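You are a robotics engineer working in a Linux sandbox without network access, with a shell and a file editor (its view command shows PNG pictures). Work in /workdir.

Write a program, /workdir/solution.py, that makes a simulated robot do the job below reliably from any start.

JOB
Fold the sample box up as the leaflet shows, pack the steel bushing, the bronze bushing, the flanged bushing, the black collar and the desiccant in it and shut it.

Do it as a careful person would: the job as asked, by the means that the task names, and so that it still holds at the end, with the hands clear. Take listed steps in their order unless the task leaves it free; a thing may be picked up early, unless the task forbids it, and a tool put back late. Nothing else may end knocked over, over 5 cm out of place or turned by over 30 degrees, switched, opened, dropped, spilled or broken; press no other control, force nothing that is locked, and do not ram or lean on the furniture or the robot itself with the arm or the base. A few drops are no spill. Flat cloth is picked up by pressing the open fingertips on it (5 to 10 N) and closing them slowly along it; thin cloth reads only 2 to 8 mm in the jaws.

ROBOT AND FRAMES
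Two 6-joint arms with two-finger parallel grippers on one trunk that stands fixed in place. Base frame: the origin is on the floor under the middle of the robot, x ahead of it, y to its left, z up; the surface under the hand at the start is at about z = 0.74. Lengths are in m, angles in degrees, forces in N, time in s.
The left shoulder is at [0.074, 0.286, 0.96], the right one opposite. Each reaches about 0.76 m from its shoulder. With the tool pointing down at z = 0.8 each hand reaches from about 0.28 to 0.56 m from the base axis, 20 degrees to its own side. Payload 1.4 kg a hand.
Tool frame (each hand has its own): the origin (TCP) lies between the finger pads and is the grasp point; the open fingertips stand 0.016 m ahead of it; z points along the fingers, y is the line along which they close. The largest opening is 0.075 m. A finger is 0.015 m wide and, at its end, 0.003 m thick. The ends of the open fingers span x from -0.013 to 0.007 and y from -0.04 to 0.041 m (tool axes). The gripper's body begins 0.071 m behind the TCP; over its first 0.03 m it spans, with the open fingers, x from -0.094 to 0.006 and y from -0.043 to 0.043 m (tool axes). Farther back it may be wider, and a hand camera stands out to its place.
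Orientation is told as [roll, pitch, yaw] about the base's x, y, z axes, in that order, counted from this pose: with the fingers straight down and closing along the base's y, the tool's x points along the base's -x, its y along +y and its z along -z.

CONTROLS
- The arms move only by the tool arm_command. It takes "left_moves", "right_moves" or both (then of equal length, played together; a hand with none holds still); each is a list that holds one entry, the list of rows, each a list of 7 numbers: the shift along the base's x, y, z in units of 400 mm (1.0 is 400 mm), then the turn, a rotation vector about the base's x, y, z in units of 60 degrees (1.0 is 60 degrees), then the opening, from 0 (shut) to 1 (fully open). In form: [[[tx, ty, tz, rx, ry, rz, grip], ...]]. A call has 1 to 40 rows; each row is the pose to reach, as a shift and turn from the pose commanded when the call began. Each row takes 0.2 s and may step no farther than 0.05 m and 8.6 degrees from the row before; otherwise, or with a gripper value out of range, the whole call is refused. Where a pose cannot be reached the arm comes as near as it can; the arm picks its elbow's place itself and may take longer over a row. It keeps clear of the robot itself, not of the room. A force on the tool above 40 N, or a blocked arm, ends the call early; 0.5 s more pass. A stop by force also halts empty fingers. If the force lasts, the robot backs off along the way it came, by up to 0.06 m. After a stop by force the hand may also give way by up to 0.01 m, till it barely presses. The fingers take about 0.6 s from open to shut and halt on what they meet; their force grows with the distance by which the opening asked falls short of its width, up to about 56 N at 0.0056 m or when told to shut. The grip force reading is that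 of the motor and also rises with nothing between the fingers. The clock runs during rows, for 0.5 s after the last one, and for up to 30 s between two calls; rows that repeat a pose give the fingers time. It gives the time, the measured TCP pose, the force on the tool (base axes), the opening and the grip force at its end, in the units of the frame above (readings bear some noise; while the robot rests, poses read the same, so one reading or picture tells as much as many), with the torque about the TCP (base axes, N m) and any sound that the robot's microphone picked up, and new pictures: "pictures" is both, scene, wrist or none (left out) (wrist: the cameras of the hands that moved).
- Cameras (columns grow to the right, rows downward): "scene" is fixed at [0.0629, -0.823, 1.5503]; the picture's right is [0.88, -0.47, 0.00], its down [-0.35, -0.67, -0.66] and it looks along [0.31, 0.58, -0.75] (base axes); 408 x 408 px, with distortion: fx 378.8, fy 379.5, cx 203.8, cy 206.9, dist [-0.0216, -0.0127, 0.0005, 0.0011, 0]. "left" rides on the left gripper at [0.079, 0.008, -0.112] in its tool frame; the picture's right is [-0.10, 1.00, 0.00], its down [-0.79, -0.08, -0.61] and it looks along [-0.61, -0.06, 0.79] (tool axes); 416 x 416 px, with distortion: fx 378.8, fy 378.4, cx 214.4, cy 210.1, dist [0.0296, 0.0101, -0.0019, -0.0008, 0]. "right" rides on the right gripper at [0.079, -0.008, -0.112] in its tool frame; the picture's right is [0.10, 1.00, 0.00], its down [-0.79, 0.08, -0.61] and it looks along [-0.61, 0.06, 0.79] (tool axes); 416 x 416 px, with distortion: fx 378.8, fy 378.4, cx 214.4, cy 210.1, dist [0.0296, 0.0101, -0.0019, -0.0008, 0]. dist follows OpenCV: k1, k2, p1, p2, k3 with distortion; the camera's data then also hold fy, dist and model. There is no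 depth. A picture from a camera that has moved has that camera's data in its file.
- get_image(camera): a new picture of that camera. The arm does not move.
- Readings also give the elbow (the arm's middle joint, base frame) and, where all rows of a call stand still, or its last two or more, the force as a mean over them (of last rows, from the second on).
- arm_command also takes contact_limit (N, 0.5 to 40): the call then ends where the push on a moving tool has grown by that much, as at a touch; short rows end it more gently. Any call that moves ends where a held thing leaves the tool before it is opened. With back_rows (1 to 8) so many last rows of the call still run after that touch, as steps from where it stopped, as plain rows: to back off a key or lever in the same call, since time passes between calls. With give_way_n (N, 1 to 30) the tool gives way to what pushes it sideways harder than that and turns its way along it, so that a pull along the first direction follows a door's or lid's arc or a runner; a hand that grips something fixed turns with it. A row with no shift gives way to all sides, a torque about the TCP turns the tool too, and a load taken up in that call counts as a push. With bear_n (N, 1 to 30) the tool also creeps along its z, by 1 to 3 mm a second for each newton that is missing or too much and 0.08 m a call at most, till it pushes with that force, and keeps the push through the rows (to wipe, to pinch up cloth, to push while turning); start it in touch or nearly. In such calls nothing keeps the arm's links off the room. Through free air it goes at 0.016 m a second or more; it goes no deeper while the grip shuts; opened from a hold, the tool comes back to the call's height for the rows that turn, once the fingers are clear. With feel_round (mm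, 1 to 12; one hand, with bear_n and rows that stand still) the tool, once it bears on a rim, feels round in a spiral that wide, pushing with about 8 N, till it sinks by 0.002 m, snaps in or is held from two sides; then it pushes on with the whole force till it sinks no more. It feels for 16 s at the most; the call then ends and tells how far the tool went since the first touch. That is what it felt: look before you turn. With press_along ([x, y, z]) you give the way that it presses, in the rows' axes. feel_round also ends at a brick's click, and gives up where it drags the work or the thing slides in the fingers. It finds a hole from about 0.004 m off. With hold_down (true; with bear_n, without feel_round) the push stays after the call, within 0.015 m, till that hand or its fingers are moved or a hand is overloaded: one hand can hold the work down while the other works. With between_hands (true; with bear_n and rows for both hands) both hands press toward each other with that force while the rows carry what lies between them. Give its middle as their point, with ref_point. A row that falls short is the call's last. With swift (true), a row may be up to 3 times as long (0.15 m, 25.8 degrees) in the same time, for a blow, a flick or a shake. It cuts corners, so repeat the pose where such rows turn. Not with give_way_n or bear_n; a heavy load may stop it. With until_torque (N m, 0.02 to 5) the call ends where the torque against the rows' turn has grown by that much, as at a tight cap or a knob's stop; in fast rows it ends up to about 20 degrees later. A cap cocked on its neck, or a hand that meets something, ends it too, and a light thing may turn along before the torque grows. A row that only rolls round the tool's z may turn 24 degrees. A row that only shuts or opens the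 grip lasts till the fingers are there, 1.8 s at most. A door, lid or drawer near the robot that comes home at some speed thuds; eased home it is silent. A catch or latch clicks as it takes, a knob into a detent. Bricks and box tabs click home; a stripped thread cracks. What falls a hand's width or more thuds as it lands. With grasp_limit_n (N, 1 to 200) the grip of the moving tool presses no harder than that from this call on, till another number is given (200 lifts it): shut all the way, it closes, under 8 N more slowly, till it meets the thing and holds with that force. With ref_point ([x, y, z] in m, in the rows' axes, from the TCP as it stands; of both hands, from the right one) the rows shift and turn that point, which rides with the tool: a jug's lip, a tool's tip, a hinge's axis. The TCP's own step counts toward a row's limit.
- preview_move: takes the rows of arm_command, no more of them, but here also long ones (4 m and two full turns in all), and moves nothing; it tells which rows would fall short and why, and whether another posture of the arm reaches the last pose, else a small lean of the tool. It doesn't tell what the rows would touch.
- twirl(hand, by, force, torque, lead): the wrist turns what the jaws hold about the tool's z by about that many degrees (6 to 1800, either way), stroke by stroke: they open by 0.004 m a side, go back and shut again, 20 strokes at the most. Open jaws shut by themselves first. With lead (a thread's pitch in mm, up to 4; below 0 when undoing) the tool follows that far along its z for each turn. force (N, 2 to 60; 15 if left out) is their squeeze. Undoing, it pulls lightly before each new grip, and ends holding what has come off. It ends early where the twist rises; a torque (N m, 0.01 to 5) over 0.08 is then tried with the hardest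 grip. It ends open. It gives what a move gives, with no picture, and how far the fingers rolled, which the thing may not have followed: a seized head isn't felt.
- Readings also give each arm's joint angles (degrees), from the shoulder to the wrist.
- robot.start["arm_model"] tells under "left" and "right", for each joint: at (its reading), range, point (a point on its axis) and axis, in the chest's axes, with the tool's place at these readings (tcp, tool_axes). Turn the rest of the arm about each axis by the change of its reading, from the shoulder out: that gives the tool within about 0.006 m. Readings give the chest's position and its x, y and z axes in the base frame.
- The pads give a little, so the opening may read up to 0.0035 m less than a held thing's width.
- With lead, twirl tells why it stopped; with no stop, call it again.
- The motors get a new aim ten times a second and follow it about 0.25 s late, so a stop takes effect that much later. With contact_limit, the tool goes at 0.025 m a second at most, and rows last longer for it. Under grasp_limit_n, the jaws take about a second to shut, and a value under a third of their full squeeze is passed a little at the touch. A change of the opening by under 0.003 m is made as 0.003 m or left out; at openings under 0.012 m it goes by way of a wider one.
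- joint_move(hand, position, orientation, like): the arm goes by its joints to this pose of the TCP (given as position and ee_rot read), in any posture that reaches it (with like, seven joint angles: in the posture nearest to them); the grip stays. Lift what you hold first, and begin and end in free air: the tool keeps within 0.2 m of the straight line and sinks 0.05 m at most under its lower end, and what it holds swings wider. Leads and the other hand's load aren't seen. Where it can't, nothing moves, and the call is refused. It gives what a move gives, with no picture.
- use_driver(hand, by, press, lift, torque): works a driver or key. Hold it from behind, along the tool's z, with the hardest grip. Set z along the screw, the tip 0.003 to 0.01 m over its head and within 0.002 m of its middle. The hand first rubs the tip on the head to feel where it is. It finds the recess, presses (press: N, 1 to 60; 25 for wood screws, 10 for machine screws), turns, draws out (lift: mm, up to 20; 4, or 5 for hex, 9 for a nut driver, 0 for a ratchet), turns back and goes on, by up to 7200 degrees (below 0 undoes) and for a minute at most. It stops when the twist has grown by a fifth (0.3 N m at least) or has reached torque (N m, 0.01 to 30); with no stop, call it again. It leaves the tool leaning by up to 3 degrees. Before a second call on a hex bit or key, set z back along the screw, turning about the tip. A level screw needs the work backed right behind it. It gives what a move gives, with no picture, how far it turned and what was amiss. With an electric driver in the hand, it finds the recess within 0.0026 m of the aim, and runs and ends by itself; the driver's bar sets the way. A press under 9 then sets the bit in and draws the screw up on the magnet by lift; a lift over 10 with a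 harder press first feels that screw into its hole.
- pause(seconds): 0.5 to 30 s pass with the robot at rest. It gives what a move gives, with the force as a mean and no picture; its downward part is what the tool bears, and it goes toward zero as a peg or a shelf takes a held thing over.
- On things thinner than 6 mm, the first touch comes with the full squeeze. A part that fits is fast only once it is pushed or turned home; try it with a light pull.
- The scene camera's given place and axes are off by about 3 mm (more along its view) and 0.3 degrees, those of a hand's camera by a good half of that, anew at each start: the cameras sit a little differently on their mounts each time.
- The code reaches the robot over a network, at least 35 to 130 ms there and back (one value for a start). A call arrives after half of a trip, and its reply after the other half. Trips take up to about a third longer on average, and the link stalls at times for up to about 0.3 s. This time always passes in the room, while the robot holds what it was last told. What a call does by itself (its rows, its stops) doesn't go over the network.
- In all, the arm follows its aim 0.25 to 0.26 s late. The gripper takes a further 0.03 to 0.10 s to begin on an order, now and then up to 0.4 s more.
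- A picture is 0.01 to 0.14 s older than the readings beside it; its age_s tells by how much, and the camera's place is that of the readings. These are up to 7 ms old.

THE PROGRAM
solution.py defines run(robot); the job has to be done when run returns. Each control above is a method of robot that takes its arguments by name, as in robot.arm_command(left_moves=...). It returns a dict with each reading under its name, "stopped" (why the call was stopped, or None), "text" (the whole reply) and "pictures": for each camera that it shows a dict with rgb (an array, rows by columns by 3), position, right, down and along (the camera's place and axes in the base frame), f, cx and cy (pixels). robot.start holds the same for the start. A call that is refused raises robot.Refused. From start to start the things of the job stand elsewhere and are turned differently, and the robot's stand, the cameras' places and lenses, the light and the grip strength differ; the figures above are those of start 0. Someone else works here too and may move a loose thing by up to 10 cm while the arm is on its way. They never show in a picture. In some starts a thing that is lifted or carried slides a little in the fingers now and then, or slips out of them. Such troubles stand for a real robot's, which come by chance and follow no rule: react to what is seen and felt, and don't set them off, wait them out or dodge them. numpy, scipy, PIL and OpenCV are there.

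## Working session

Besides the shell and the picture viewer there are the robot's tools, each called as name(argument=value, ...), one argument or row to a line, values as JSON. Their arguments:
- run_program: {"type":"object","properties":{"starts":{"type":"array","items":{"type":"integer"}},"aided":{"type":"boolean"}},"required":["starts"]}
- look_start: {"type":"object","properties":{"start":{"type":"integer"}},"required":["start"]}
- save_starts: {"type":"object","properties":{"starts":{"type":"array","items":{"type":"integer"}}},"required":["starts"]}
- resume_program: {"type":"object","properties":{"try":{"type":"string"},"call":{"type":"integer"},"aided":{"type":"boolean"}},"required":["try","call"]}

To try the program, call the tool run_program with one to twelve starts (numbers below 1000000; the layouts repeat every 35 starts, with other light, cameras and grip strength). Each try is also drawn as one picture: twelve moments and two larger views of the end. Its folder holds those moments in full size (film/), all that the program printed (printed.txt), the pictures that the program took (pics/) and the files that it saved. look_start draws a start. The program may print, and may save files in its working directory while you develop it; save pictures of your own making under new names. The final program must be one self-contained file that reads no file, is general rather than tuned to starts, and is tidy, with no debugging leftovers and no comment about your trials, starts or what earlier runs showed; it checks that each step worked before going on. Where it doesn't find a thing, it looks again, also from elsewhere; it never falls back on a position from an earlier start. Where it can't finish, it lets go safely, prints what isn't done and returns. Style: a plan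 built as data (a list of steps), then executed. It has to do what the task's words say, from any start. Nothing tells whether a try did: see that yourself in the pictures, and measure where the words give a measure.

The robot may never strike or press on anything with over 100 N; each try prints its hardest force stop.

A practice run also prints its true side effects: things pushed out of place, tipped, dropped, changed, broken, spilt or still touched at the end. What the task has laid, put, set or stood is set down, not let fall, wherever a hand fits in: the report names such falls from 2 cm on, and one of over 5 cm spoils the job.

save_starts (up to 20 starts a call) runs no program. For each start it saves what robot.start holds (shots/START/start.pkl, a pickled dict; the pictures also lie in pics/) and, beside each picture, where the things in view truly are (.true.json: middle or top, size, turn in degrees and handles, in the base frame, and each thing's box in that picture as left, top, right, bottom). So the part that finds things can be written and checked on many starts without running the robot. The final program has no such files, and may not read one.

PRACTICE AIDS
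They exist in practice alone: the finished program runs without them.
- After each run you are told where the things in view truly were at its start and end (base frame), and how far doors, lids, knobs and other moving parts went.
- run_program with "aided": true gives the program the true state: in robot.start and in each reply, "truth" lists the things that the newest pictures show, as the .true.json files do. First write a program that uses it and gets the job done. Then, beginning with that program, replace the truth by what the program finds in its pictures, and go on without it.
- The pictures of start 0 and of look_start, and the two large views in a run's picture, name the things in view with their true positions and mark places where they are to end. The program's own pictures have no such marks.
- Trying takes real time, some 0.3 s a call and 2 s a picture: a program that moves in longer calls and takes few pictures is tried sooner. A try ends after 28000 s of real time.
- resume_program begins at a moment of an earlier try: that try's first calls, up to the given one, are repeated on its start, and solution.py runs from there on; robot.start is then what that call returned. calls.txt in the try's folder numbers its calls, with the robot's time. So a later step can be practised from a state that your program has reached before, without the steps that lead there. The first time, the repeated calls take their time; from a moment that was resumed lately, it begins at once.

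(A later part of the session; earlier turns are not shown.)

```bash
cd /workdir && cat p2_box.py p3_see.py
```

```text
# ---------------------------------------------------------------- the box and the parts

CARD = 3.


def whole(half):
    return half + [(-x, y) for x, y in half[::-1]]


# name: parent, a point of the hinge, the way out from it, outline; in mm on the flat blank, +y toward the front wall
PANELS = {
    'base': (None, None, None, whole([(96.5, -81.6), (96.5, 81.6)])),
    'front': ('base', (0, 81.6), (0, 1), whole([(96.5, 81.6), (96.5, 128.6)])),
    'top': ('front', (0, 128.6), (0, 1), whole([(94, 128.6), (94, 135.4)])),
    'inner': ('top', (0, 135.4), (0, 1),
              whole([(94, 135.4), (91.5, 181.5), (71, 181.5), (68, 185), (38, 185), (35, 181.5)])),
    'back': ('base', (0, -81.6), (0, -1), whole([(96.5, -128.8), (96.5, -81.6)])),
    'lid': ('back', (0, -128.8), (0, -1), whole([(91.9, -281.5), (91.9, -128.8)])),
    'flap': ('lid', (0, -281.5), (0, -1), whole([(75, -320), (88, -281.5)])),
}
for _side, _s in (('near', -1), ('far', 1)):
    for _name, _parent, _hinge, _out, _outline in (
            ('side', 'base', (96.5, 0), (1, 0), [(96.5, -78.2), (143.8, -78.2), (143.8, 78.2), (96.5, 78.2)]),
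            ('front ear', _side + ' side', (120.5, 78.2), (0, 1), [(99, 78.2), (142, 78.2), (142, 118), (131, 136.5), (99, 136.5)]),
            ('back ear', _side + ' side', (120.5, -78.2), (0, -1), [(99, -131.5), (131, -131.5), (142, -114), (142, -78.2), (99, -78.2)]),
            ('wing', 'lid', (91.9, -219), (1, 0), [(91.9, -275), (130, -259), (130, -179), (122, -161), (110, -146), (91.9, -134)])):
        PANELS[f'{_side} {_name}'] = (_parent, (_s * _hinge[0], _hinge[1]), (_s * _out[0], _out[1]),
                                      [(_s * x, y) for x, y in _outline[::_s]])
HINGES = [name for name in PANELS if name != 'base']
SLABS = {name: MM * np.array([(x, y, z) for x, y in panel[3] if y < 182 for z in (0, CARD)]) for name, panel in PANELS.items()}

# in mm: waist is the width in the jaws, slot the place in the box, and each rim has a radius, a height and a weight
Part = namedtuple('Part', 'diameter waist height colour slot rims')
PARTS = {
    'steel bushing': Part(44, 44, 20, 'grey', (0, 27), [(21.5, 20, 0.7), (14.8, 20, 0.5), (18, 20, -0.4)]),
    'bronze bushing': Part(38, 38, 21, 'orange', (52, 27), [(18.5, 20, 0.5), (14, 20, 0.5)]),
    'flanged bushing': Part(48, 36, 21, 'grey', (27, -30), [(18, 20, 0.6), (14.5, 20, 0.25), (23.7, 4, 0.3), (21.5, 20, -0.4)]),
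    'black collar': Part(47, 47, 17, 'black', (-27, -30), [(23.5, 17, 0.6), (14.8, 17, 0.5)]),
    'desiccant': Part(38, 37, 20, 'green', (-52, 27), [(18.7, 20, 1)]),
}


class Box:
    """Where the box lies and how far each hinge is folded (degrees)."""

    def __init__(self):
        self.origin, self.yaw = np.array([0, 0, TABLE]), 0.
        self.angle = dict.fromkeys(HINGES, 0.)

    @property
    def R(self):
        return turn(Z, self.yaw)

    def at(self, *p):
        """A point given in mm in the box's axes."""
        return self.origin + self.R @ np.ravel(p) * MM

    def frames(self, **angles):
        """For each panel, the turn and shift that take points of the flat blank (m) to the room."""
        out = {'base': (self.R, self.origin)}
        for name in HINGES:
            parent, hinge, way, _ = PANELS[name]
            R, t = out[parent]
            h = np.array([*hinge, CARD / 2]) * MM
            Q = turn(np.cross([*way, 0], Z), angles.get(name.replace(' ', '_'), self.angle[name]))
            out[name] = (R @ Q, t + R @ (h - Q @ h))
        return out

    def local(self, p):
        """A point of the room in mm in the box's axes."""
        return (p - self.origin) @ self.R / MM

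    def on(self, name, x, y, z=CARD / 2, **angles):
        """A point of the flat blank (mm) as it rides on its panel, and that panel's axes."""
        R, t = self.frames(**angles)[name]
        return R @ np.array([x, y, z]) * MM + t, R

    def corners(self):
        return [SLABS[name] @ R.T + t for name, (R, t) in self.frames().items()]

# ---------------------------------------------------------------- seeing

FINGER = [(0, -6, 2.5), (22, -22, 6), (56, -47, 20), (82, -94, 25)]    # mm: height over the tip, back edge, thickness


def lookup(image, uv):
    """The picture's values at pixel positions."""
    flat = uv.reshape(len(uv), -1, 2).astype(np.float32)
    values = cv2.remap(image, flat[..., 0], flat[..., 1], cv2.INTER_LINEAR, borderMode=cv2.BORDER_REPLICATE)
    return values.reshape(uv.shape[:-1] + image.shape[2:])


def fill(image, uv, value=1):
    cv2.fillConvexPoly(image, cv2.convexHull(np.round(np.clip(uv, -5000, 5000) * 8).astype(np.int32)), value, shift=3)


class View:
    """A picture, with what it takes to work out where its camera truly stood."""

    def __init__(self, name, picture, arms):
        self.name, self.arm, self.jitter = name, arms.get(name), np.zeros(6)
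        self.rgb = picture['rgb'].astype(np.float32)
        self.K = np.array([[picture['f'], 0, picture['cx']], [0, picture.get('fy', picture['f']), picture['cy']], [0, 0, 1]])
        self.lens = np.array(picture.get('dist', np.zeros(5)), float)
        self.p = np.array(picture['position'], float)
        self.R = Rot.from_matrix(np.array([picture['right'], picture['down'], picture['along']], float).T).as_matrix()
        smooth = cv2.GaussianBlur(self.rgb, (0, 0), 0.7)
        self.red = smooth[..., 0] - smooth[..., 2]
        self.warmth = self.red / (smooth.mean(2) + 15)
        self.free = np.ones(self.red.shape, np.uint8)
        self.tcp, self.tool = self.p, self.R
        if self.arm:
            self.q, self.side, self.width = self.arm.q.copy(), self.arm.side.copy(), self.arm.width
            self.tcp, self.tool = self.arm.chain(self.q)[:2]
            self.hide_hand()
        self.mount = self.tool.T @ (self.p - self.tcp), self.tool.T @ self.R
        self.place(np.zeros(6))
        for arm in arms.values():
            if arm is not self.arm:
                self.hide_arm(arm)

    def hide_arm(self, arm):
        tcp, R, joints, _ = arm.chain(arm.true_q())
        cube = 0.04 * (np.indices((2, 2, 2)).reshape(3, -1).T * 2 - 1)
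        tips = MM * np.array([(x, s * (arm.width / 2 + 5), 3) for x in (-9, 9) for s in (-1, 1)])
        pieces = [np.vstack([joints[a] + cube, joints[b] + cube]) for a, b in ((0, 2), (2, 3), (3, 5))]
        for piece in pieces + [tcp + (np.vstack([HULL, tips]) + TIP) @ R.T]:
            if ((piece - self.p) @ self.R[:, 2]).min() > 0.02:
                fill(self.free, self.project(piece), 0)

    def hide_hand(self):
        pieces = [[(x, y, -h) for x in (-94, 7) for y in (-60, 60) for h in (80, 106)]]
        for s in (-1, 1):
            for pair in zip(FINGER, FINGER[1:]):
                pieces.append([(x, s * (self.width / 2 + y), -h) for h, back, thick in pair for x in (back, 7) for y in (0, thick)])
        for piece in pieces:
            fill(self.free, self.project(self.on_hand(piece)), 0)
        self.free = cv2.erode(self.free, np.ones((25, 25), np.uint8))

    def on_hand(self, points):
        return self.tcp + (np.array(points) * MM + TIP) @ self.tool.T

    def place(self, error):
        """Puts the camera where the known errors have it; gives its motion (shift, turn) for each joint and mount error."""
        twists = np.zeros((6, 6))
        if self.arm:
            q = self.q + self.arm.bias(self.q) - PLAY * self.side + self.jitter
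            self.tcp, self.tool, points, axes = self.arm.chain(q)
            twists = np.hstack([np.cross(points, axes), axes])
        self.p = self.tcp + self.tool @ (self.mount[0] + error[:3])
        self.R = self.tool @ Rot.from_rotvec(error[3:]).as_matrix() @ self.mount[1]
        axes = self.tool.T
        return np.vstack([twists, np.hstack([axes, 0 * axes]), np.hstack([np.cross(self.p, axes), axes])])

    def project(self, points):
        Q = (points - self.p) @ self.R
        x, y = np.moveaxis(Q[..., :2] / np.maximum(Q[..., 2:], 0.01), -1, 0)
        k1, k2, p1, p2 = self.lens[:4]
        r = np.minimum(x * x + y * y, 1.5)
        k = 1 + k1 * r + k2 * r * r
        bent = np.stack([x * k + 2 * p1 * x * y + p2 * (r + 2 * x * x), y * k + p1 * (r + 2 * y * y) + 2 * p2 * x * y], -1)
        return bent * self.K.diagonal()[:2] + self.K[:2, 2]

    def shows(self, uv):
        inside = (uv > 2).all(-1) & (uv < np.array(self.red.shape[::-1]) - 3).all(-1)
        return inside & (lookup(self.free, uv) > 0)

    def wrench(self, points, normals):
        """How far (pixels) points move along picture directions, for each shift and turn of them."""
        uv = self.project(points)
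        g = np.stack([np.sum((self.project(points + 1e-4 * e) - uv) * normals, -1) for e in np.eye(3)], -1) / 1e-4
        return np.hstack([g, np.cross(points, g)])

    def shape(self, frames):
        """The pixels that the box covers."""
        mask = np.zeros(self.red.shape, np.uint8)
        for name, (R, t) in frames.items():
            fill(mask, self.project(SLABS[name] @ R.T + t))
        return mask

    def card(self, mask=None):
        """From -1 (not card) to 1 (card) for each pixel; mask tells roughly where the card is."""
        inside = np.zeros_like(self.free) if mask is None else mask & self.free
        plain = np.median(self.warmth[(self.free > inside) & (self.warmth < 0.25)].tolist() or [0])
        brown = np.median(self.warmth[inside > 0]) if inside.sum() > 500 else 0
        return np.clip((self.warmth - plain) / max(brown - plain, 0.35) * 4 - 2, -1, 1) * self.free

    def outline(self, frames, reach=3):
        """The points of the box's edges that show against the background: panel, point, and normal in the picture."""
        names, faces, along = EDGES
        R, t = (np.array([frames[name][k] for name in PANELS])[names] for k in (0, 1))
        faces = np.einsum('nij,nkj->nki', R, faces) + t[:, None]
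        uv = self.project(faces)
        tangent = self.project(faces[:, 0] + np.einsum('nij,nj->ni', R, along) * MM) - uv[:, 0]
        length = np.linalg.norm(tangent, axis=1, keepdims=True)
        normal = tangent[:, ::-1] * [1, -1] / (length + 1e-9)
        mask, middle = self.shape(frames), uv.mean(1)
        covered = lambda d: lookup(mask, middle + d * normal) > 0
        normal *= np.where(covered(4), -1, 1)[:, None]
        outer = np.argmax(np.einsum('nkj,nj->nk', uv, normal), 1)
        points = faces[np.arange(len(faces)), outer] * 0.6 + faces.mean(1) * 0.4
        use = (length[:, 0] > 0.25) & covered(-2) & ~covered(4) & ~covered(4 + reach / 3)
        use &= self.shows(middle + 3 * normal) & self.shows(middle - 3 * normal)
        return names[use], points[use], normal[use]

    def edges(self, frames, reach):
        """The outline's points whose edge is found within reach pixels, and how far off it lies."""
        names, points, normal = self.outline(frames, reach)
        if not len(names):
            return names, points, normal, np.zeros(0)
        uv, step = self.project(points), max(0.5, reach / 12)
        s = np.arange(-reach - 3 * step, reach + 3.1 * step, step)
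        line = uv[:, None] + normal[:, None] * s[:, None]
        values = lookup(self.red if reach < 6 else cv2.GaussianBlur(self.warmth, (0, 0), step), line)
        drop, s = values[:, 1:-3] - values[:, 3:-1], s[2:-2]
        drop *= self.shows(line[:, 4:]) & self.shows(line[:, :-4])
        k = np.clip(np.argmax(drop * np.exp(-0.5 * (s / reach) ** 2), 1), 1, len(s) - 2)
        a, b, c = (drop[np.arange(len(k)), k + d] for d in (-1, 0, 1))
        shift = s[k] + step * np.clip(0.5 * (a - c) / np.minimum(a - 2 * b + c, -1e-9), -1, 1)
        card = self.card(self.shape(frames))
        inner, beyond = (lookup(card, uv + normal * (shift + d)[:, None]) for d in (-2 - step, 2 + step))
        good = (b > 0) & (inner - beyond > 0.8)
        return names[good], points[good], normal[good], shift[good]

    def rings(self, centre, span, floor=TABLE):
        """Where each part may stand within span of centre, by its circular edges and its colour: (score, name, xy)."""
        cell = 1.25
        steps = np.arange(-span - 0.03, span + 0.03, cell * MM)
        grid = np.stack(np.meshgrid(steps, steps, indexing='ij'), -1) + centre[:2]
        k = np.arange(-22, 23) * cell
        spoke = k[:, None] + 1j * k + 1e-9
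        smooth, slopes, found = cv2.GaussianBlur(self.rgb, (0, 0), 0.7), {}, []
        for height in (4, 17, 20):
            uv = self.project(np.dstack([grid, np.full(grid.shape[:2], floor + height * MM)]))
            top, shown = lookup(smooth, uv), self.shows(uv)
            along, across = np.gradient(top, axis=(0, 1))
            slope = np.mean((along + 1j * across) ** 2, 2)
            slopes[height] = shown * slope / (np.abs(slope) + 6)
        plain = top[shown & (lookup(self.warmth, uv) < 0.25)]
        r, g, b = np.moveaxis(top / (np.median(plain, 0) + 1 if len(plain) > 8000 else 130), -1, 0)
        neutral = (r < 1.4 * b) & (g < 1.3 * r)
        colours = dict(orange=(r > 2.2 * b) & (r > 0.4), green=g > 1.5 * r, black=neutral & (g < 0.65), grey=neutral & (g > 0.65))
        for name, part in PARTS.items():
            score = 0
            for radius, height, weight in part.rims:
                ring = np.exp(-0.5 * ((np.abs(spoke) - radius) / 0.7) ** 2)
                ring = weight * ring / ring.sum() * (spoke / np.abs(spoke)) ** 2
                score += cv2.filter2D(slopes[height].real, -1, ring.real) + cv2.filter2D(slopes[height].imag, -1, ring.imag)
            face = np.abs(np.abs(spoke) - part.rims[0][0] + 2.5) < 1.5
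            score *= np.minimum(1, 1.4 * cv2.filter2D(colours[part.colour] * 1., -1, face / face.sum()))
            peaks = (score > 0.3) & (score == cv2.dilate(score, np.ones((21, 21))))
            found += [(score[i, j], name, grid[i, j]) for i, j in np.argwhere(peaks)]
        return found


def edge_points(spacing=4):
    """Points along all panels' outlines: panel number, the point on both faces, and the outline's direction."""
    names, faces, along = [], [], []
    for number, (_, _, _, outline) in enumerate(PANELS.values()):
        for a, b in zip(np.array(outline), np.roll(outline, -1, 0)):
            length = np.linalg.norm(b - a)
            for s in np.arange(3, length - 2, spacing):
                names.append(number)
                faces.append([[*(a + (b - a) * s / length), z] for z in (0, CARD)])
                along.append([*(b - a) / length, 0])
    return np.array(names), np.array(faces) * MM, np.array(along)


EDGES = edge_points()


class Sight:
    """One running estimate of the joints' offsets, the cameras' mounts, and the box's pose and hinge angles."""
    FIRST = {'left': 0, 'right': 12, 'scene': 24, 'box': 36, 'hinges': 39}
    USUAL = np.radians([0, 0.8, -1.3, 1.5, 0, 0])
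    JITTER = np.radians([0.08, 0.08, 0.08, 0.15, 0.15, 0.2])
    TOLERANCE = np.radians(np.r_[([0.5] * 6 + [0.12] * 3 + [0.4] * 3) * 2, [90] * 12, 0.12, 0.12, 0.5, [1] * len(HINGES)])

    def __init__(self, arms, box):
        self.arms, self.box = arms, box
        hand = np.r_[np.radians([1, 0.6, 0.6, 1.5, 3, 3]), [0.0025] * 3, np.radians([0.25] * 3)]
        scene = np.r_[[1e-6] * 6, [0.005] * 3, np.radians([0.35] * 3)]
        self.cov = np.diag(np.r_[hand, hand, scene, [1e-4] * 3, np.radians([0.2] * len(HINGES))] ** 2)
        self.errors = np.zeros(36)
        self.errors[:6] = self.errors[12:18] = self.USUAL
        self.set(self.get())

    def get(self):
        box = self.box
        return np.r_[self.errors, box.origin[:2], np.radians([box.yaw] + [box.angle[name] for name in HINGES])]

    def set(self, x):
        self.errors = x[:36].copy()
        for name, arm in self.arms.items():
            arm.offset = x[self.FIRST[name]:][:6].copy()
        self.box.origin, self.box.yaw = np.array([*x[36:38], TABLE]), np.degrees(x[38])
        self.box.angle = dict(zip(HINGES, np.degrees(x[39:])))

    def place(self, view):
        first = self.FIRST[view.name]
        return view.place(self.errors[first + 6:first + 12])

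    def loosen(self, shift, spin, hinges=None):
        """The box may have moved so far (mm, degrees), and the named hinges by so many degrees."""
        creep = [(hinges or {}).get(name, 0.05 + abs(self.box.angle[name]) / 300) for name in HINGES]
        drift = np.radians(([0.02] * 6 + [0] * 6) * 2 + [0] * 12)
        self.cov += np.diag(np.r_[drift, shift * MM, shift * MM, np.radians([spin] + creep)] ** 2)

    def spread(self, name):
        k = 39 + HINGES.index(name)
        return np.degrees(np.sqrt(self.cov[k, k]))

    def box_twists(self, frames):
        """For each panel, its motion with the box's pose and with each hinge."""
        twists = {'base': np.zeros((3 + len(HINGES), 6))}
        twists['base'][:3] = [[*X, 0, 0, 0], [*Y, 0, 0, 0], [*np.cross(self.box.origin, Z), *Z]]
        for k, name in enumerate(HINGES):
            parent, hinge, way, _ = PANELS[name]
            R, t = frames[parent]
            axis, point = R @ np.cross([*way, 0], Z), R @ np.array([*hinge, CARD / 2]) * MM + t
            twists[name] = twists[parent].copy()
            twists[name][3 + k] = [*np.cross(point, axis), *axis]
        return np.array([twists[name] for name in PANELS])

    def jacobian(self, view, twists, panels, points, normals):
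        """How the outline's points move across their edges with the estimate, and with the play of the view's own arm."""
        wrench, first = view.wrench(points, normals), self.FIRST[view.name]
        J = np.zeros((len(points), len(self.cov)))
        J[:, first:first + 12] = -wrench @ self.place(view).T
        J[:, 36:] = np.einsum('nkj,nj->nk', twists[panels], wrench)
        return J, J[:, first:first + 6]

    def best_views(self, views, count):
        """Which of these imagined pictures would together settle the most doubt."""
        frames, gains, chosen = self.box.frames(), [], []
        twists, known = self.box_twists(frames), np.linalg.inv(self.cov)
        for view in views:
            self.place(view)
            J, play = (part / 3 for part in self.jacobian(view, twists, *view.outline(frames, 12)))
            gains.append(J.T @ J - J.T @ play @ np.linalg.solve(play.T @ play + np.diag(self.JITTER ** -2), play.T @ J))
        for _ in range(min(count, len(views))):
            doubt = lambda k: np.inf if k in chosen else np.linalg.inv(known + gains[k]).diagonal() @ self.TOLERANCE ** -2
            chosen.append(min(range(len(views)), key=doubt))
            known += gains[chosen[-1]]
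        return chosen

    def fit(self, views, reaches=(36, 24, 14, 8, 5, 3, 3)):
        """Fits the box's outline to the pictures, from coarse to fine; gives the covariance that results."""
        prior, n = self.get(), len(self.cov)
        weight = np.diag(np.r_[np.zeros(n), np.tile(self.JITTER ** -2, len(views))])
        weight[:n, :n] = np.linalg.inv(self.cov)
        x = np.zeros(len(weight))
        for reach in reaches:
            frames = self.box.frames()
            twists, rows, shifts = self.box_twists(frames), [], []
            for k, view in enumerate(views):
                view.jitter = x[n + 6 * k:][:6]
                self.place(view)
                *outline, shift = view.edges(frames, reach)
                J = np.zeros((len(shift), len(x)))
                J[:, :n], J[:, n + 6 * k:n + 6 * k + 6] = self.jacobian(view, twists, *outline)
                rows.append(J)
                shifts.append(shift)
            J, shift, step = np.vstack(rows), np.concatenate(shifts), np.zeros(len(x))
            for scale in reach * np.array([1, 0.5, 0.3, 0.25]):
                w = 1 / (1 + ((shift - J @ step) / scale) ** 2) / (2 + reach / 3) ** 2
                total = (J.T * w) @ J + weight
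                step = np.linalg.solve(total, (J.T * w) @ shift - weight @ x)
            x = x + step
            self.set(prior + x[:n])
        for k, view in enumerate(views):
            view.jitter = x[n + 6 * k:][:6]
            self.place(view)
        return np.linalg.inv(total)[:n, :n]

    def misfit(self, views, **angles):
        """The pixels in which the box's shape and the pictures disagree, as a share of those it covers."""
        frames, wrong, covered = self.box.frames(**angles), 0, 1
        for view in views:
            shape = view.shape(frames)
            wrong += np.sum(np.maximum(view.evidence * (1 - 2. * shape), 0))
            covered += view.covered
        return wrong / covered

    def weigh(self, views):
        """Prepares the pictures for misfit, from where the box is taken to be."""
        frames = self.box.frames()
        for view in views:
            shape = view.shape(frames)
            view.evidence = view.card(shape) * cv2.dilate(shape, np.ones((101, 101), np.uint8))
            view.covered = np.sum(shape & view.free)

    def update(self, views, ranges=None):
        """Takes in new pictures. For the hinges in ranges, all angles in between are tried. Gives the misfit."""
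        prior, cov = self.get(), self.fit(views)
        self.weigh(views)
        misfit = self.misfit(views)
        for name, (low, high) in (ranges or {}).items():
            key = name.replace(' ', '_')
            other = min(np.arange(low, high + 1, 3), key=lambda a: self.misfit(views, **{key: a}))
            if abs(other - self.box.angle[name]) > 5:
                before = self.get()
                prior[39 + HINGES.index(name)] = np.radians(other)
                self.set(prior)
                again = self.fit(views)
                if self.misfit(views) < misfit - 0.002:
                    cov, misfit = again, self.misfit(views)
                else:
                    self.set(before)
        self.cov = cov
        return misfit

    def find_fingertips(self, views):
        """The fingertips in the mean of a hand's pictures tell how its camera sits."""
        view, first = views[0], self.FIRST[views[0].name] + 6
        grey = np.mean([v.rgb.mean(2) for v in views], 0)
        for s in (-1, 1):
            camera = self.place(view)[6:]
            points = view.on_hand([(3.5, s * view.width / 2, 0), (6, s * (view.width / 2 + 1), 0)])
            uv = view.project(points)
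            u0, v0 = np.round(uv[1]).astype(int) - 18
            patch = grey[v0:v0 + 44, u0:u0 + 37]
            dark = patch < (np.percentile(patch, 5) + np.median(patch[:6])) / 2
            top = np.argmax(np.cumprod(dark[::-1].sum(1) > 1)[::-1])
            if 2 < top < 34:
                columns = np.flatnonzero(dark[top + 6])
                found = [u0 + (columns[0] - 0.5 if s > 0 else columns[-1] + 0.5), v0 + top - 0.5]
                H = np.zeros((2, len(self.cov)))
                H[:, first:first + 6] = -view.wrench(points, np.eye(2)) @ camera.T
                gain = self.cov @ H.T @ np.linalg.inv(H @ self.cov @ H.T + np.eye(2))
                self.set(self.get() + gain @ (found - uv.diagonal()))
                self.cov -= gain @ H @ self.cov

    def find_box(self, views, swing):
        """Puts the box, turned by up to swing, where its ground plan best matches the pictures; gives the match, 1 at best."""
        cell, box, best = 0.006, self.box, (0,)
        grid = np.stack(np.meshgrid(np.arange(-0.2, 1.2, cell), np.arange(-1, 0.8, cell), indexing='ij'), -1)
        seen, slabs = np.zeros(grid.shape[:2], np.float32), [slab - box.origin for slab in box.corners()]
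        for view in views:
            self.place(view)
            uv = view.project(np.dstack([grid, np.full(seen.shape, TABLE)]))
            seen += lookup(view.card().astype(np.float32), uv) * view.shows(uv)
        for spin in range(-swing, swing, 4):
            shape = np.zeros((121, 121), np.uint8)
            for slab in slabs:
                fill(shape, (slab @ turn(Z, spin).T)[:, 1::-1] / cell + 60)
            pattern = 2. * shape - cv2.dilate(shape, np.ones((9, 9), np.uint8))
            score = cv2.filter2D(np.clip(seen, -1, 1), -1, pattern, borderType=cv2.BORDER_CONSTANT) / np.abs(pattern).sum()
            best = max(best, (score.max(), spin, *grid.reshape(-1, 2)[score.argmax()]))
        if best[0] > 0.2:
            box.yaw, box.origin = box.yaw + best[1], np.array([*best[2:], TABLE])
        return best[0]
```

```bash
cd /workdir && cat p4_job.py p5_fold.py
```

```text
# ---------------------------------------------------------------- the work place

PARK = {'left': np.array([0.27, 0.33, 0.93]), 'right': np.array([0.30, -0.42, 0.93])}
CAMERA = np.array([0.079, 0, -0.128])                  # from the fingertips, in tool axes
SIGHTLINE = np.array([-sin(24), 0, cos(24)])           # through the part of a hand's picture that its fingers leave clear
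FARTHEST_LOOK = 0.5                                    # keeps a looking hand off the leaflet's stand


@functools.lru_cache
def hand_points(width):
    """Points on the surface of a hand, in tool axes from between the fingertips."""
    heights, backs, thicknesses = np.transpose(FINGER)
    points = [(x, s * (width / 2 + y), -h) for h in (0, 8, 16, 24, 34, 44, 54, 66, 78) for s in (-1, 1)
              for x in np.linspace(6, np.interp(h, heights, backs), 2 + h // 12) for y in (0, np.interp(h, heights, thicknesses))]
    points += [(x, y, z) for x in np.linspace(-94, 6, 9) for y in np.linspace(-43, 43, 8) for z in (-87, -117)]
    points += [(x, y, z) for x in (62, 76, 90, 105) for y in (-24, -8, 8, 24) for z in (-118, -138, -160)]
    return np.array(points) * MM


class Job:
    """The robot's hands and what is known of the box and the parts."""

    def __init__(self, robot):
        self.robot, self.box, self.parts, self.doubts, self.heard = robot, Box(), {}, {}, ''
        self.hands = {name: Hand(self, name) for name in PARK}
        self.left, self.right = self.hands.values()
        self.arms = {name: hand.arm for name, hand in self.hands.items()}
        self.sight = Sight(self.arms, self.box)
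        self.first_views = {name: View(name, picture, self.arms) for name, picture in robot.start['pictures'].items()}
        self.table_from, self.packed = 0., []

    def take(self, reply):
        for arm in self.arms.values():
            arm.read(reply)
        self.heard += str(reply.get('heard', ''))
        return reply

    def view(self, name):
        return View(name, self.robot.get_image(camera=name)['pictures'][name], self.arms)

    def other(self, hand):
        return self.left if hand is self.right else self.right

    def park(self, hand):
        if np.linalg.norm(hand.arm.pose()[0] - PARK[hand.name]) > 0.04:
            hand.travel(dict(p=PARK[hand.name], R=DOWN), height=85)

    def alone(self, hand):
        self.park(self.other(hand))
        return hand

    def room(self, w, width, skip=None):
        """How far (mm, up to 50) a hand at this way point stays from the box's panels and the parts."""
        points, gaps = w['p'] + hand_points(round(width)) @ w['R'].T, [50.]
        for name, (R, t) in self.box.frames().items():
            if name != 'base':
                local = (points - t) @ R
                gaps.append(np.linalg.norm(local - np.clip(local, SLABS[name].min(0), SLABS[name].max(0)), axis=1).min() / MM)
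        for name, xy in self.parts.items():
            if name != skip:
                beside = np.linalg.norm(points[:, :2] - xy, axis=1) / MM - PARTS[name].diameter / 2
                over = (points[:, 2] - TABLE) / MM - PARTS[name].height - CARD
                gaps.append(np.hypot(np.maximum(beside, 0), np.maximum(over, 0)).min())
        return min(gaps)

    def viewpoints(self, hand, target, distance):
        """The poses in reach from which the hand's camera has the target in clear view."""
        tcp, tool = self.other(hand).arm.chain(self.other(hand).arm.q)[:2]
        for swing, tilt in [(s, t) for t in (0, 22) for s in (0, 50, -50, 95, -95)] + [(0, -18), (0, 36)]:
            R = facing(hand.arm.bearing(target) + swing, tilt)
            w = dict(p=target - R @ (distance * SIGHTLINE + CAMERA), R=R, grip=OPEN)
            apart = min(np.linalg.norm(w['p'] - R[:, 2] * a - tcp + tool[:, 2] * b) for a in (0, 0.1, 0.2) for b in (0, 0.1, 0.2))
            if w['p'][0] < FARTHEST_LOOK and w['p'][2] > TABLE + 0.055 and apart > 0.19:
                if self.room(w, OPEN) > 20 and hand.arm.reach([w]):
                    yield w

    def view_from(self, hand, w):
        hand.travel(dict(w, rows=2))
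        return self.view(hand.name)

    def telling_views(self, hand, count, distances=(0.25,)):
        """Pictures of the box from where they tell the most."""
        panels = ['base', *list(self.doubts)[:2]] if self.doubts else ['base', 'top', 'lid', 'near side', 'far side']
        corners = dict(zip(PANELS, self.box.corners()))
        poses = [w for name in panels for d in distances for w in self.viewpoints(hand, corners[name].mean(0), d)]
        if not poses:
            raise Trouble(f'the {hand.name} hand cannot look at the box')
        imagined = [copy.copy(self.first_views[hand.name]) for _ in poses]
        for view, w in zip(imagined, poses):
            view.q = hand.arm.posture(w) - hand.arm.offset
        return [self.view_from(hand, poses[k]) for k in self.sight.best_views(imagined, count)]

    def expect(self, shift, spin, hinges=None):
        """Notes what a move should do: the box may slip (mm, degrees), and hinges end at (angle, lowest, highest)."""
        for name, (angle, low, high) in (hinges or {}).items():
            self.box.angle[name], self.doubts[name] = angle, (low, high)
        self.sight.loosen(shift, spin, {name: (high - low) / 4 for name, (_, low, high) in (hinges or {}).items()})

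    def digest(self, views):
        """Takes in pictures of the box, unless they don't show it near where it was."""
        state, cov = self.sight.get(), self.sight.cov.copy()
        if self.sight.update(views, self.doubts) < 0.2:
            return True
        self.sight.set(state)
        self.sight.cov = cov
        return False

    def search(self, hand, swing=48):
        """Looks for the box all over the table: with the scene camera, and if that isn't enough with a hand's too."""
        views, spots = [self.view('scene')], [np.array([0.44, y, TABLE]) for y in (-0.2, -0.4, 0)]
        while self.sight.find_box(views, swing) < 0.4:
            if not spots:
                raise Trouble('the box is not to be seen')
            views += [self.view_from(hand, w) for w in list(self.viewpoints(hand, spots.pop(0), 0.34))[:2]]
        self.sight.loosen(20, 6)
        self.sight.update(views)

    def look(self, hand, count=2):
        """Measures where the box is and how far its hinges are folded."""
        if not self.digest(self.telling_views(hand, count)):
            self.search(hand)
            if not self.digest(self.telling_views(hand, count + 1)):
                raise Trouble('the box does not look as it should')
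        self.doubts = {}

    def arrive(self, hand, pose, height=60):
        """Brings the hand to pose(), which goes with the box, and makes sure from there that the box is still in place."""
        for _ in range(3):
            w = pose()
            hand.travel(w, height, settle=1)
            self.sight.loosen(1, 0.3)
            if not self.digest([self.view(hand.name)]):
                self.search(hand)
                self.look(hand)
            elif np.linalg.norm(pose()['p'] - w['p']) < 8 * MM:
                return hand.move(pose())
        raise Trouble('the box does not stay where it was seen')

    def spot_parts(self, views, names, floor=TABLE):
        """The places of those of the named parts that the pictures show, in the box or outside it as floor tells."""
        spots = []
        for view in views:
            self.sight.place(view)
            ray = view.tool @ SIGHTLINE
            reach = (floor - view.p[2]) / ray[2]
            for score, name, xy in view.rings(view.p + ray * reach, 0.6 * reach, floor):
                inside = (np.abs(self.box.local([*xy, TABLE])[:2]) < (95, 80)).all()
                if name in names and inside == (floor > TABLE):
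                    near = [spot for spot in spots if np.linalg.norm(next(iter(spot.values()))[1] - xy) < 0.02]
                    spots += [] if near else [{}]
                    spot = (near or spots[-1:])[0]
                    spot[name] = max(spot.get(name, (0, xy)), (score, xy), key=lambda entry: entry[0])
        scores = np.array([[spot.get(name, (0,))[0] for spot in spots] for name in names]).reshape(len(names), -1)
        pairs = zip(*linear_sum_assignment(scores, maximize=True))
        return {names[i]: spots[j][names[i]][1] for i, j in pairs if scores[i, j] > 0.42}

    def survey(self):
        """Looks over the table till all parts that are not yet packed are found."""
        names, views, found = [name for name in PARTS if name not in self.packed], [], {}
        tour = [(self.left, x, y) for x, y in ((0.42, 0.2), (0.42, 0), (0.6, 0.02), (0.62, 0.24), (0.48, 0.38), (0.3, 0.12), (0.32, 0.36))]
        tour += [(self.right, x, y) for x, y in ((0.4, -0.05), (0.6, -0.1), (0.55, -0.3), (0.3, -0.2))]
        for hand, x, y in tour:
            w = next(self.viewpoints(self.alone(hand), np.array([x, y, TABLE]), 0.33), None)
            if w:
                views.append(self.view_from(hand, w))
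                found = self.spot_parts(views, names)
            if len(found) == len(names) and len(views) > 3:
                break
        self.parts = {**{name: self.parts[name] for name in self.packed}, **found}

    def let_go(self):
        """Opens both hands and takes them clear of the work."""
        for hand in self.hands.values():
            if self.room(hand.here(), hand.arm.width) < 20 or hand.arm.pose()[0][2] < TABLE + 0.05:
                with contextlib.suppress(Trouble, self.robot.Refused):
                    hand.arm.forget(hand.arm.aim)
                    hand.persist(dict(grip=min(OPEN, hand.arm.width + 16), rows=4, rough=True))
                    hand.persist(above(drawn_back(hand.here(), 45), 15, rough=True))
        for hand in self.hands.values():
            with contextlib.suppress(Trouble, self.robot.Refused):
                self.park(hand)


# ---------------------------------------------------------------- finding and placing the blank

FLAT_Y, WALLED_Y = -0.29, -0.23                        # the box's place for the right hand alone, and for both hands
FAR_X = 0.39                                           # as far out as lets the hand round the box's far side


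def find_blank(job):
    for hand in job.hands.values():
        hand.anchor()
    job.park(job.left)
    job.park(job.right)
    job.search(job.right, 180)
    job.table_from = min(corners[:, 0].min() for corners in job.box.corners())


def calibrate(job, name):
    """Learns from pictures of the blank how far the hand truly is from where it is read."""
    hand = job.alone(job.hands[name])
    views = job.telling_views(hand, 8, (0.22, 0.31))
    job.sight.find_fingertips(views)
    job.expect(1, 0.3)
    if not job.digest(views):
        job.search(hand)
        raise Trouble(f'the {name} camera does not find the blank')


def drag(job, goal, press=12):
    """Slides the flat blank to the goal under the open fingertips. It follows only half their turn, and only while it slides."""
    hand, box = job.right, job.box
    on = lambda spot: dict(p=box.at(*spot, CARD), R=box.R @ DOWN, grip=OPEN)
    spot = hand.choose([(-20, -50), (-40, -70), (-45, -120), (-45, -180)], lambda s: [above(on(s), 60), on(s)])[0]
    job.arrive(hand, lambda: above(on(spot), 30))
    spin = np.clip(-box.yaw, -24, 24)
    shift = goal + turn(Z, box.yaw + 0.8 * spin) @ [*spot, CARD] * MM - on(spot)['p']
    loop, share = 0.025 * (abs(spin) > 10 + 100 * np.linalg.norm(shift)), np.linspace(0, 1, 18)
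    path = [on(spot)['p'] + 1.06 * shift * f + loop * (turn(Z, 360 * f) @ Y - Y) for f in share]
    way = [dict(p=p, R=turn(Z, box.yaw + 2.2 * spin * f) @ DOWN, push=press * (0.43 * unit(p - last) - Z))
           for last, p, f in zip(path, path[1:], share[1:])]
    hand.move(above(on(spot), 6), settle=1)
    hand.bear(on(spot), press)
    hand.persist(dict(way[0], rows=2), *way[1:], dict(rows=2), step=0.014)
    hand.move(dict(push=NONE, rows=2), above(way[-1], 90, push=NONE))
    job.expect(8 + 100 * np.linalg.norm(shift), 1.5 + 0.25 * abs(spin))
    box.origin, box.yaw = goal, box.yaw + 0.8 * spin
    job.digest([job.view('scene')])


def slide(job, goal):
    """Slides the box to the goal by its raised far side."""
    hand, box, wall = job.right, job.box, Crease(job, 'far side')
    grasp = lambda z: wall.free(26 * cos(wall.start), z, 0, grip=36)
    moved = lambda w: dict(p=goal + box.local(w['p']) * MM, R=box.R.T @ w['R'])
    wall.choose(lambda: [grasp(70), grasp(26), moved(grasp(27)), moved(grasp(70))])
    job.arrive(hand, lambda: grasp(64))
    hand.move(grasp(26))
    hand.pinch(25, 1, 7, 'far side')
    hand.move(moved(grasp(27)), step=0.015, twist=3, settle=1)
    hand.jaws(30)
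    hand.move(moved(grasp(80)))
    box.origin, box.yaw = goal, 0.
    job.expect(4, 2, {'far side': (wall.start, wall.start - 4, wall.start + 4)})


def place_box(job, side, y):
    """Brings the box square to where the hand can work on that side of it with the table under its fingers."""
    x = FAR_X if side == 'far' else np.clip(job.table_from + 0.11, FAR_X, 0.425)
    low, high = (x - 0.014, x + 0.012) if side == 'far' else (x - 0.01, 0.438)
    walled = job.box.angle['far side'] > 70
    for _ in range(6):
        if low < job.box.origin[0] < high and abs(job.box.origin[1] - y) < 0.016 and abs(job.box.yaw) < (5 if walled else 15):
            return
        job.alone(job.right)
        (slide if walled else drag)(job, np.array([x, y, TABLE]))
        job.look(job.right)
    raise Trouble('the box does not slide into place')


# ---------------------------------------------------------------- folding panels up from the table

# name: a point of the hinge, the length from there (mm), the angle at which it must come to rest, and the side it is worked from
CREASES = {
    'far side': ((96.5, 0), 47.3, 79, 'far'),
    'near side': ((-96.5, 0), 47.3, 79, 'near'),
    'inner': ((-18, 132), 49.5, 70, 'far'),
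    'front': ((-12, 81.6), 55.3, 28, 'far'),
    'far wing': ((91.9, -219), 38.1, 79, 'far'),
    'near wing': ((-91.9, -219), 38.1, 79, 'near'),
    'flap': ((-20, -281.5), 38.5, 78, 'near'),
}


class Crease:
    """The right hand across a hinge. x runs outward from the hinge and z up, in mm; roll leans the hand inward."""

    def __init__(self, job, name):
        self.job, self.hand, self.box, self.name = job, job.right, job.box, name
        self.hinge, self.length = CREASES[name][:2]
        self.out = np.array([*PANELS[name][2], 0.])
        self.start = max(0., self.box.angle[name] + (self.box.angle['top'] if name == 'inner' else 0))
        self.camera, self.pitch = 1, 0

    def free(self, x, z, roll, **more):
        """The middle between the fingertips at x, z."""
        down, side = self.out * sin(roll) - Z * cos(roll), np.cross(self.out, Z) * self.camera
        R = self.box.R @ np.array([side, np.cross(down, side), down]).T @ turn(Y, self.pitch)
        p = self.box.at([*self.hinge, z + 5.5 * abs(sin(self.pitch))] + self.out * x)
        return {'p': p, 'R': R, 'push': NONE, **more}

    def planted(self, inset, roll, width, press=0, **more):
        """The inner fingertip presses on the card, inset from the hinge."""
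        x, z = -inset + width / 2 * cos(roll), CARD + width / 2 * sin(roll)
        return self.free(x, z, roll, **{'push': -press * Z, 'at': self.camera * width / 2, **more})

    def choose(self, poses):
        """Settles which way round the hand stands and how it leans along the hinge; gives how many poses are in reach."""
        def stood(stance):
            self.pitch, self.camera = stance
            return poses()
        (self.pitch, self.camera), n = self.hand.choose([(p, c) for p in (0, 8, -8, 16, -16) for c in (1, -1)], stood)
        return n

    def expect(self, angle, high):
        top = {'top': (angle / 16 + 1, 0, 18)} if self.name == 'inner' else {}
        self.job.expect(7, 1.5, {self.name: (angle, 0, high), **top})

    def prise(self, inset=7, press=24):
        """One fingertip holds the card down by the hinge; the other squeezes the panel's edge and levers it up."""
        hand, L, start = self.hand, self.length, self.start
        touch = (L * cos(start) + inset) * cos(3) - (L * sin(start) - CARD) * sin(3)
        level = -3
        wide = lambda up: above(self.planted(inset, level, touch + 7, grip=touch + 7), up)

        def lifted(angle):
            edge = np.array([inset + L * cos(angle), L * sin(angle) - CARD - L * sin(start)])
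            push = -press * (Z + 0.15 * self.box.R @ self.out)
            return self.planted(inset, angle_of(*edge), np.linalg.norm(edge), push=push, rows=4)

        angles = start + np.arange(14, 45, 6)
        n = self.choose(lambda: [wide(60), wide(0)] + [lifted(a) for a in angles]) - 2
        self.job.arrive(hand, lambda: wide(18))
        hand.move(wide(10), settle=1)
        self.expect(17, 33)
        hand.bear(wide(3), press, self.camera * touch / 4)
        hand.persist(dict(p=self.planted(inset, level, touch)['p'], grip=L - 5, rows=3), dict(rows=2), grasp_limit_n=14)
        for angle in angles[:max(n, 2)]:
            hand.persist(lifted(angle), dict(rows=12))
            if hand.arm.width < L - 4.2:
                break
        hand.persist(self.planted(inset, 8, OPEN, press, grip=OPEN, ramp=True, rows=5), dict(push=NONE, rows=2),
                     above(self.planted(inset, 0, OPEN), 60))

    def straddle(self, inset=10, press=20):
        """Like prise for the front wall, which the outer finger takes by the foot of the standing inner wall."""
        hand, box, L, start = self.hand, self.box, self.length, self.start
        level = -3 if start < 5 else -1.5

        def lifted(angle):
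            corner, up = np.array([inset + L * cos(angle), L * sin(angle)]), L * sin(start)
            width = np.sqrt(corner @ corner - up ** 2)
            push = -press * (Z + 0.15 * box.R @ self.out)
            return self.planted(inset, angle_of(*corner) - angle_of(width, up) + level, width, push=push, rows=3)

        def over(up):
            edge = box.local(box.on('inner', 0, 185, 0)[0])[1] - self.hinge[1]
            return above(self.planted(min(inset, 68 - edge) if up > 20 else inset, 0, OPEN, grip=OPEN), up)

        angles = np.arange(start, 26 if start < 5 else 80, 4)
        angles = angles[:self.choose(lambda: [over(85)] + [lifted(a) for a in angles]) - 1]
        self.job.arrive(hand, lambda: over(80), height=90)
        hand.move(over(30), above(self.planted(inset, level, OPEN), 10), settle=1)
        self.job.expect(8, 2, {'front': (0.6 * (angles[-1] - 10), 0, 50), 'inner': (box.angle['inner'], 60, 85)})
        hand.bear(above(self.planted(inset, level, OPEN), 3), press, self.camera * OPEN / 4)
        hand.persist(dict(p=lifted(start)['p'], grip=0, rows=3), dict(rows=4), grasp_limit_n=8)
        hand.persist(*[lifted(a) for a in angles])
        hand.wait(10)
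        rest = max(start, 0.64 * (angles[-1] - 10)) + 3
        hand.persist(*[lifted(a) for a in np.linspace(angles[-1], rest, 4)])
        hand.persist(dict(push=NONE, rows=2), above(hand.here(), 3, grip=OPEN, rows=4), above(self.planted(inset, 0, OPEN), 95))

    def bend(self):
        """The jaws close over the raised edge while the hand rises, which stands the panel up; leaning on sets the crease."""
        hand, L, start = self.hand, self.length, self.start
        bite = min(L * 0.45, L * sin(start))
        radius, deep = L - bite - 2, bite > 12
        gap = lambda a: min(L, (bite + CARD * cos(a)) * cos(a) / sin(a) + CARD * sin(a))
        rise = lambda a: self.free(L * cos(a) - gap(a) / 2, L * sin(a) - bite + 1.5, 0 if a > 30 else -2,
                                   push=-np.interp(a, [35, 50], [7, 3]) * Z, at=0)
        over = lambda up: above(rise(start), up, push=NONE, grip=min(OPEN, gap(start) + 24))
        lean = lambda a: self.free(-radius * sin(a), radius * cos(a), a, push=-(9 if self.name == 'inner' else 3) * Z, at=0)
        rolls = np.arange(3, 55, 3) if deep else []
        self.choose(lambda: [over(60), over(0), rise(90)] + [lean(a) for a in rolls[:15]])
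        self.job.arrive(hand, lambda: over(bite + 12))
        hand.move(dict(over(0), rows=3), settle=1)
        self.expect(*((83, 88) if deep else (26, 55)))
        hand.persist(dict(rise(start), rows=4), dict(grip=0, rows=8, ramp=True), grasp_limit_n=40)
        for angle in np.linspace(start, 90 if deep else 50, 5)[1:]:
            if hand.arm.width > 4.5:
                hand.persist(dict(rise(angle), rows=3))
        if deep:
            radius = np.clip(self.box.local(hand.arm.pose()[0])[2] - 2, 8, radius + 4)
            rolls = rolls[:max(1, hand.arm.reach([lean(a) for a in rolls]))]
            hand.persist(dict(lean(0), rows=3), *[lean(a) for a in rolls])
            if rolls[-1] < 52:
                self.sink(rolls[-1], L - radius, radius)
        hand.wait(10)
        hand.persist(*[lean(a) for a in rolls[::-2]], lean(-5) if deep else {})
        hand.persist(dict(grip=50, push=NONE, rows=3), self.free(10, 75, 0))

    def sink(self, roll, bite, radius):
        """Where the hand can lean no farther, the outer finger presses the panel on in loosened jaws."""
        def sunk(angle, press):
            half = bite * sin(angle - 90 - roll) / 2
            return self.free(radius * cos(angle) - half * cos(roll), radius * sin(angle) + 1.5 - half * sin(roll), roll,
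                             push=-press * Z, at=0, rows=4)
        self.hand.persist(sunk(90 + roll, 4), sunk(max(132, 90 + roll), 8), sunk(145, 11), grasp_limit_n=6)


def fold_up(job, name, y):
    goal, side = CREASES[name][2:]
    for _ in range(9):
        if Crease(job, name).start > goal:
            return
        place_box(job, side, y)
        crease = Crease(job, name)
        job.alone(job.right)
        if name == 'front':
            crease.straddle()
        elif crease.length * sin(crease.start) < 4.6:
            crease.prise()
        else:
            crease.bend()
        job.look(job.right)
    raise Trouble(f'the {name} does not stay up')


def fold_ear(job, side, end):
    """Pinches an ear and turns it in, while bearing on the base's other corner so that the blank cannot spin."""
    hand, box, name = job.alone(job.right), job.box, f'{side} {end} ear'
    sx, sy = (-1 if side == 'near' else 1), (1 if end == 'front' else -1)

    def pose(angle, press=0, lean=88):
        p, R = box.on(name, sx * 122, sy * (113 + 5 * sx), **{name.replace(' ', '_'): angle, f'{side}_side': lean})
        camera = unit(R[:, 1] * [1, 1, 0]) * sx * sy
        moment = np.cross(box.at(sx * 96.5, -sy * 81.6, 0) - p, -press * Z)
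        return dict(p=p, R=np.array([camera, np.cross(-Z, camera), -Z]).T, push=-press * Z, at=0, moment=moment)

    for _ in range(3):
        if box.angle[name] > 72:
            return
        place_box(job, side, FLAT_Y)
        start, lean = box.angle[name], box.angle[f'{side} side']
        job.arrive(hand, lambda: above(pose(start, 0, lean), 35, grip=40))
        hand.move(pose(start, 0, lean), settle=1)
        way = [pose(angle, 5) for angle in np.arange(start, 141, 5)]
        way = way[:max(1, hand.arm.reach(way))]
        job.expect(5, 2.5, {name: (82, 0, 88), f'{side} side': (84, 78, 88)})
        hand.pinch(56, 1, 7, name)
        hand.move(dict(way[0], rows=4), *way)
        hand.wait(10)
        hand.move(*way[:-12:-1])
        hand.persist(dict(push=NONE, moment=NONE, rows=3), dict(grip=24, rows=4), above(hand.here(), 55))
        job.look(hand)
    raise Trouble(f'the {name} does not stay in')
```

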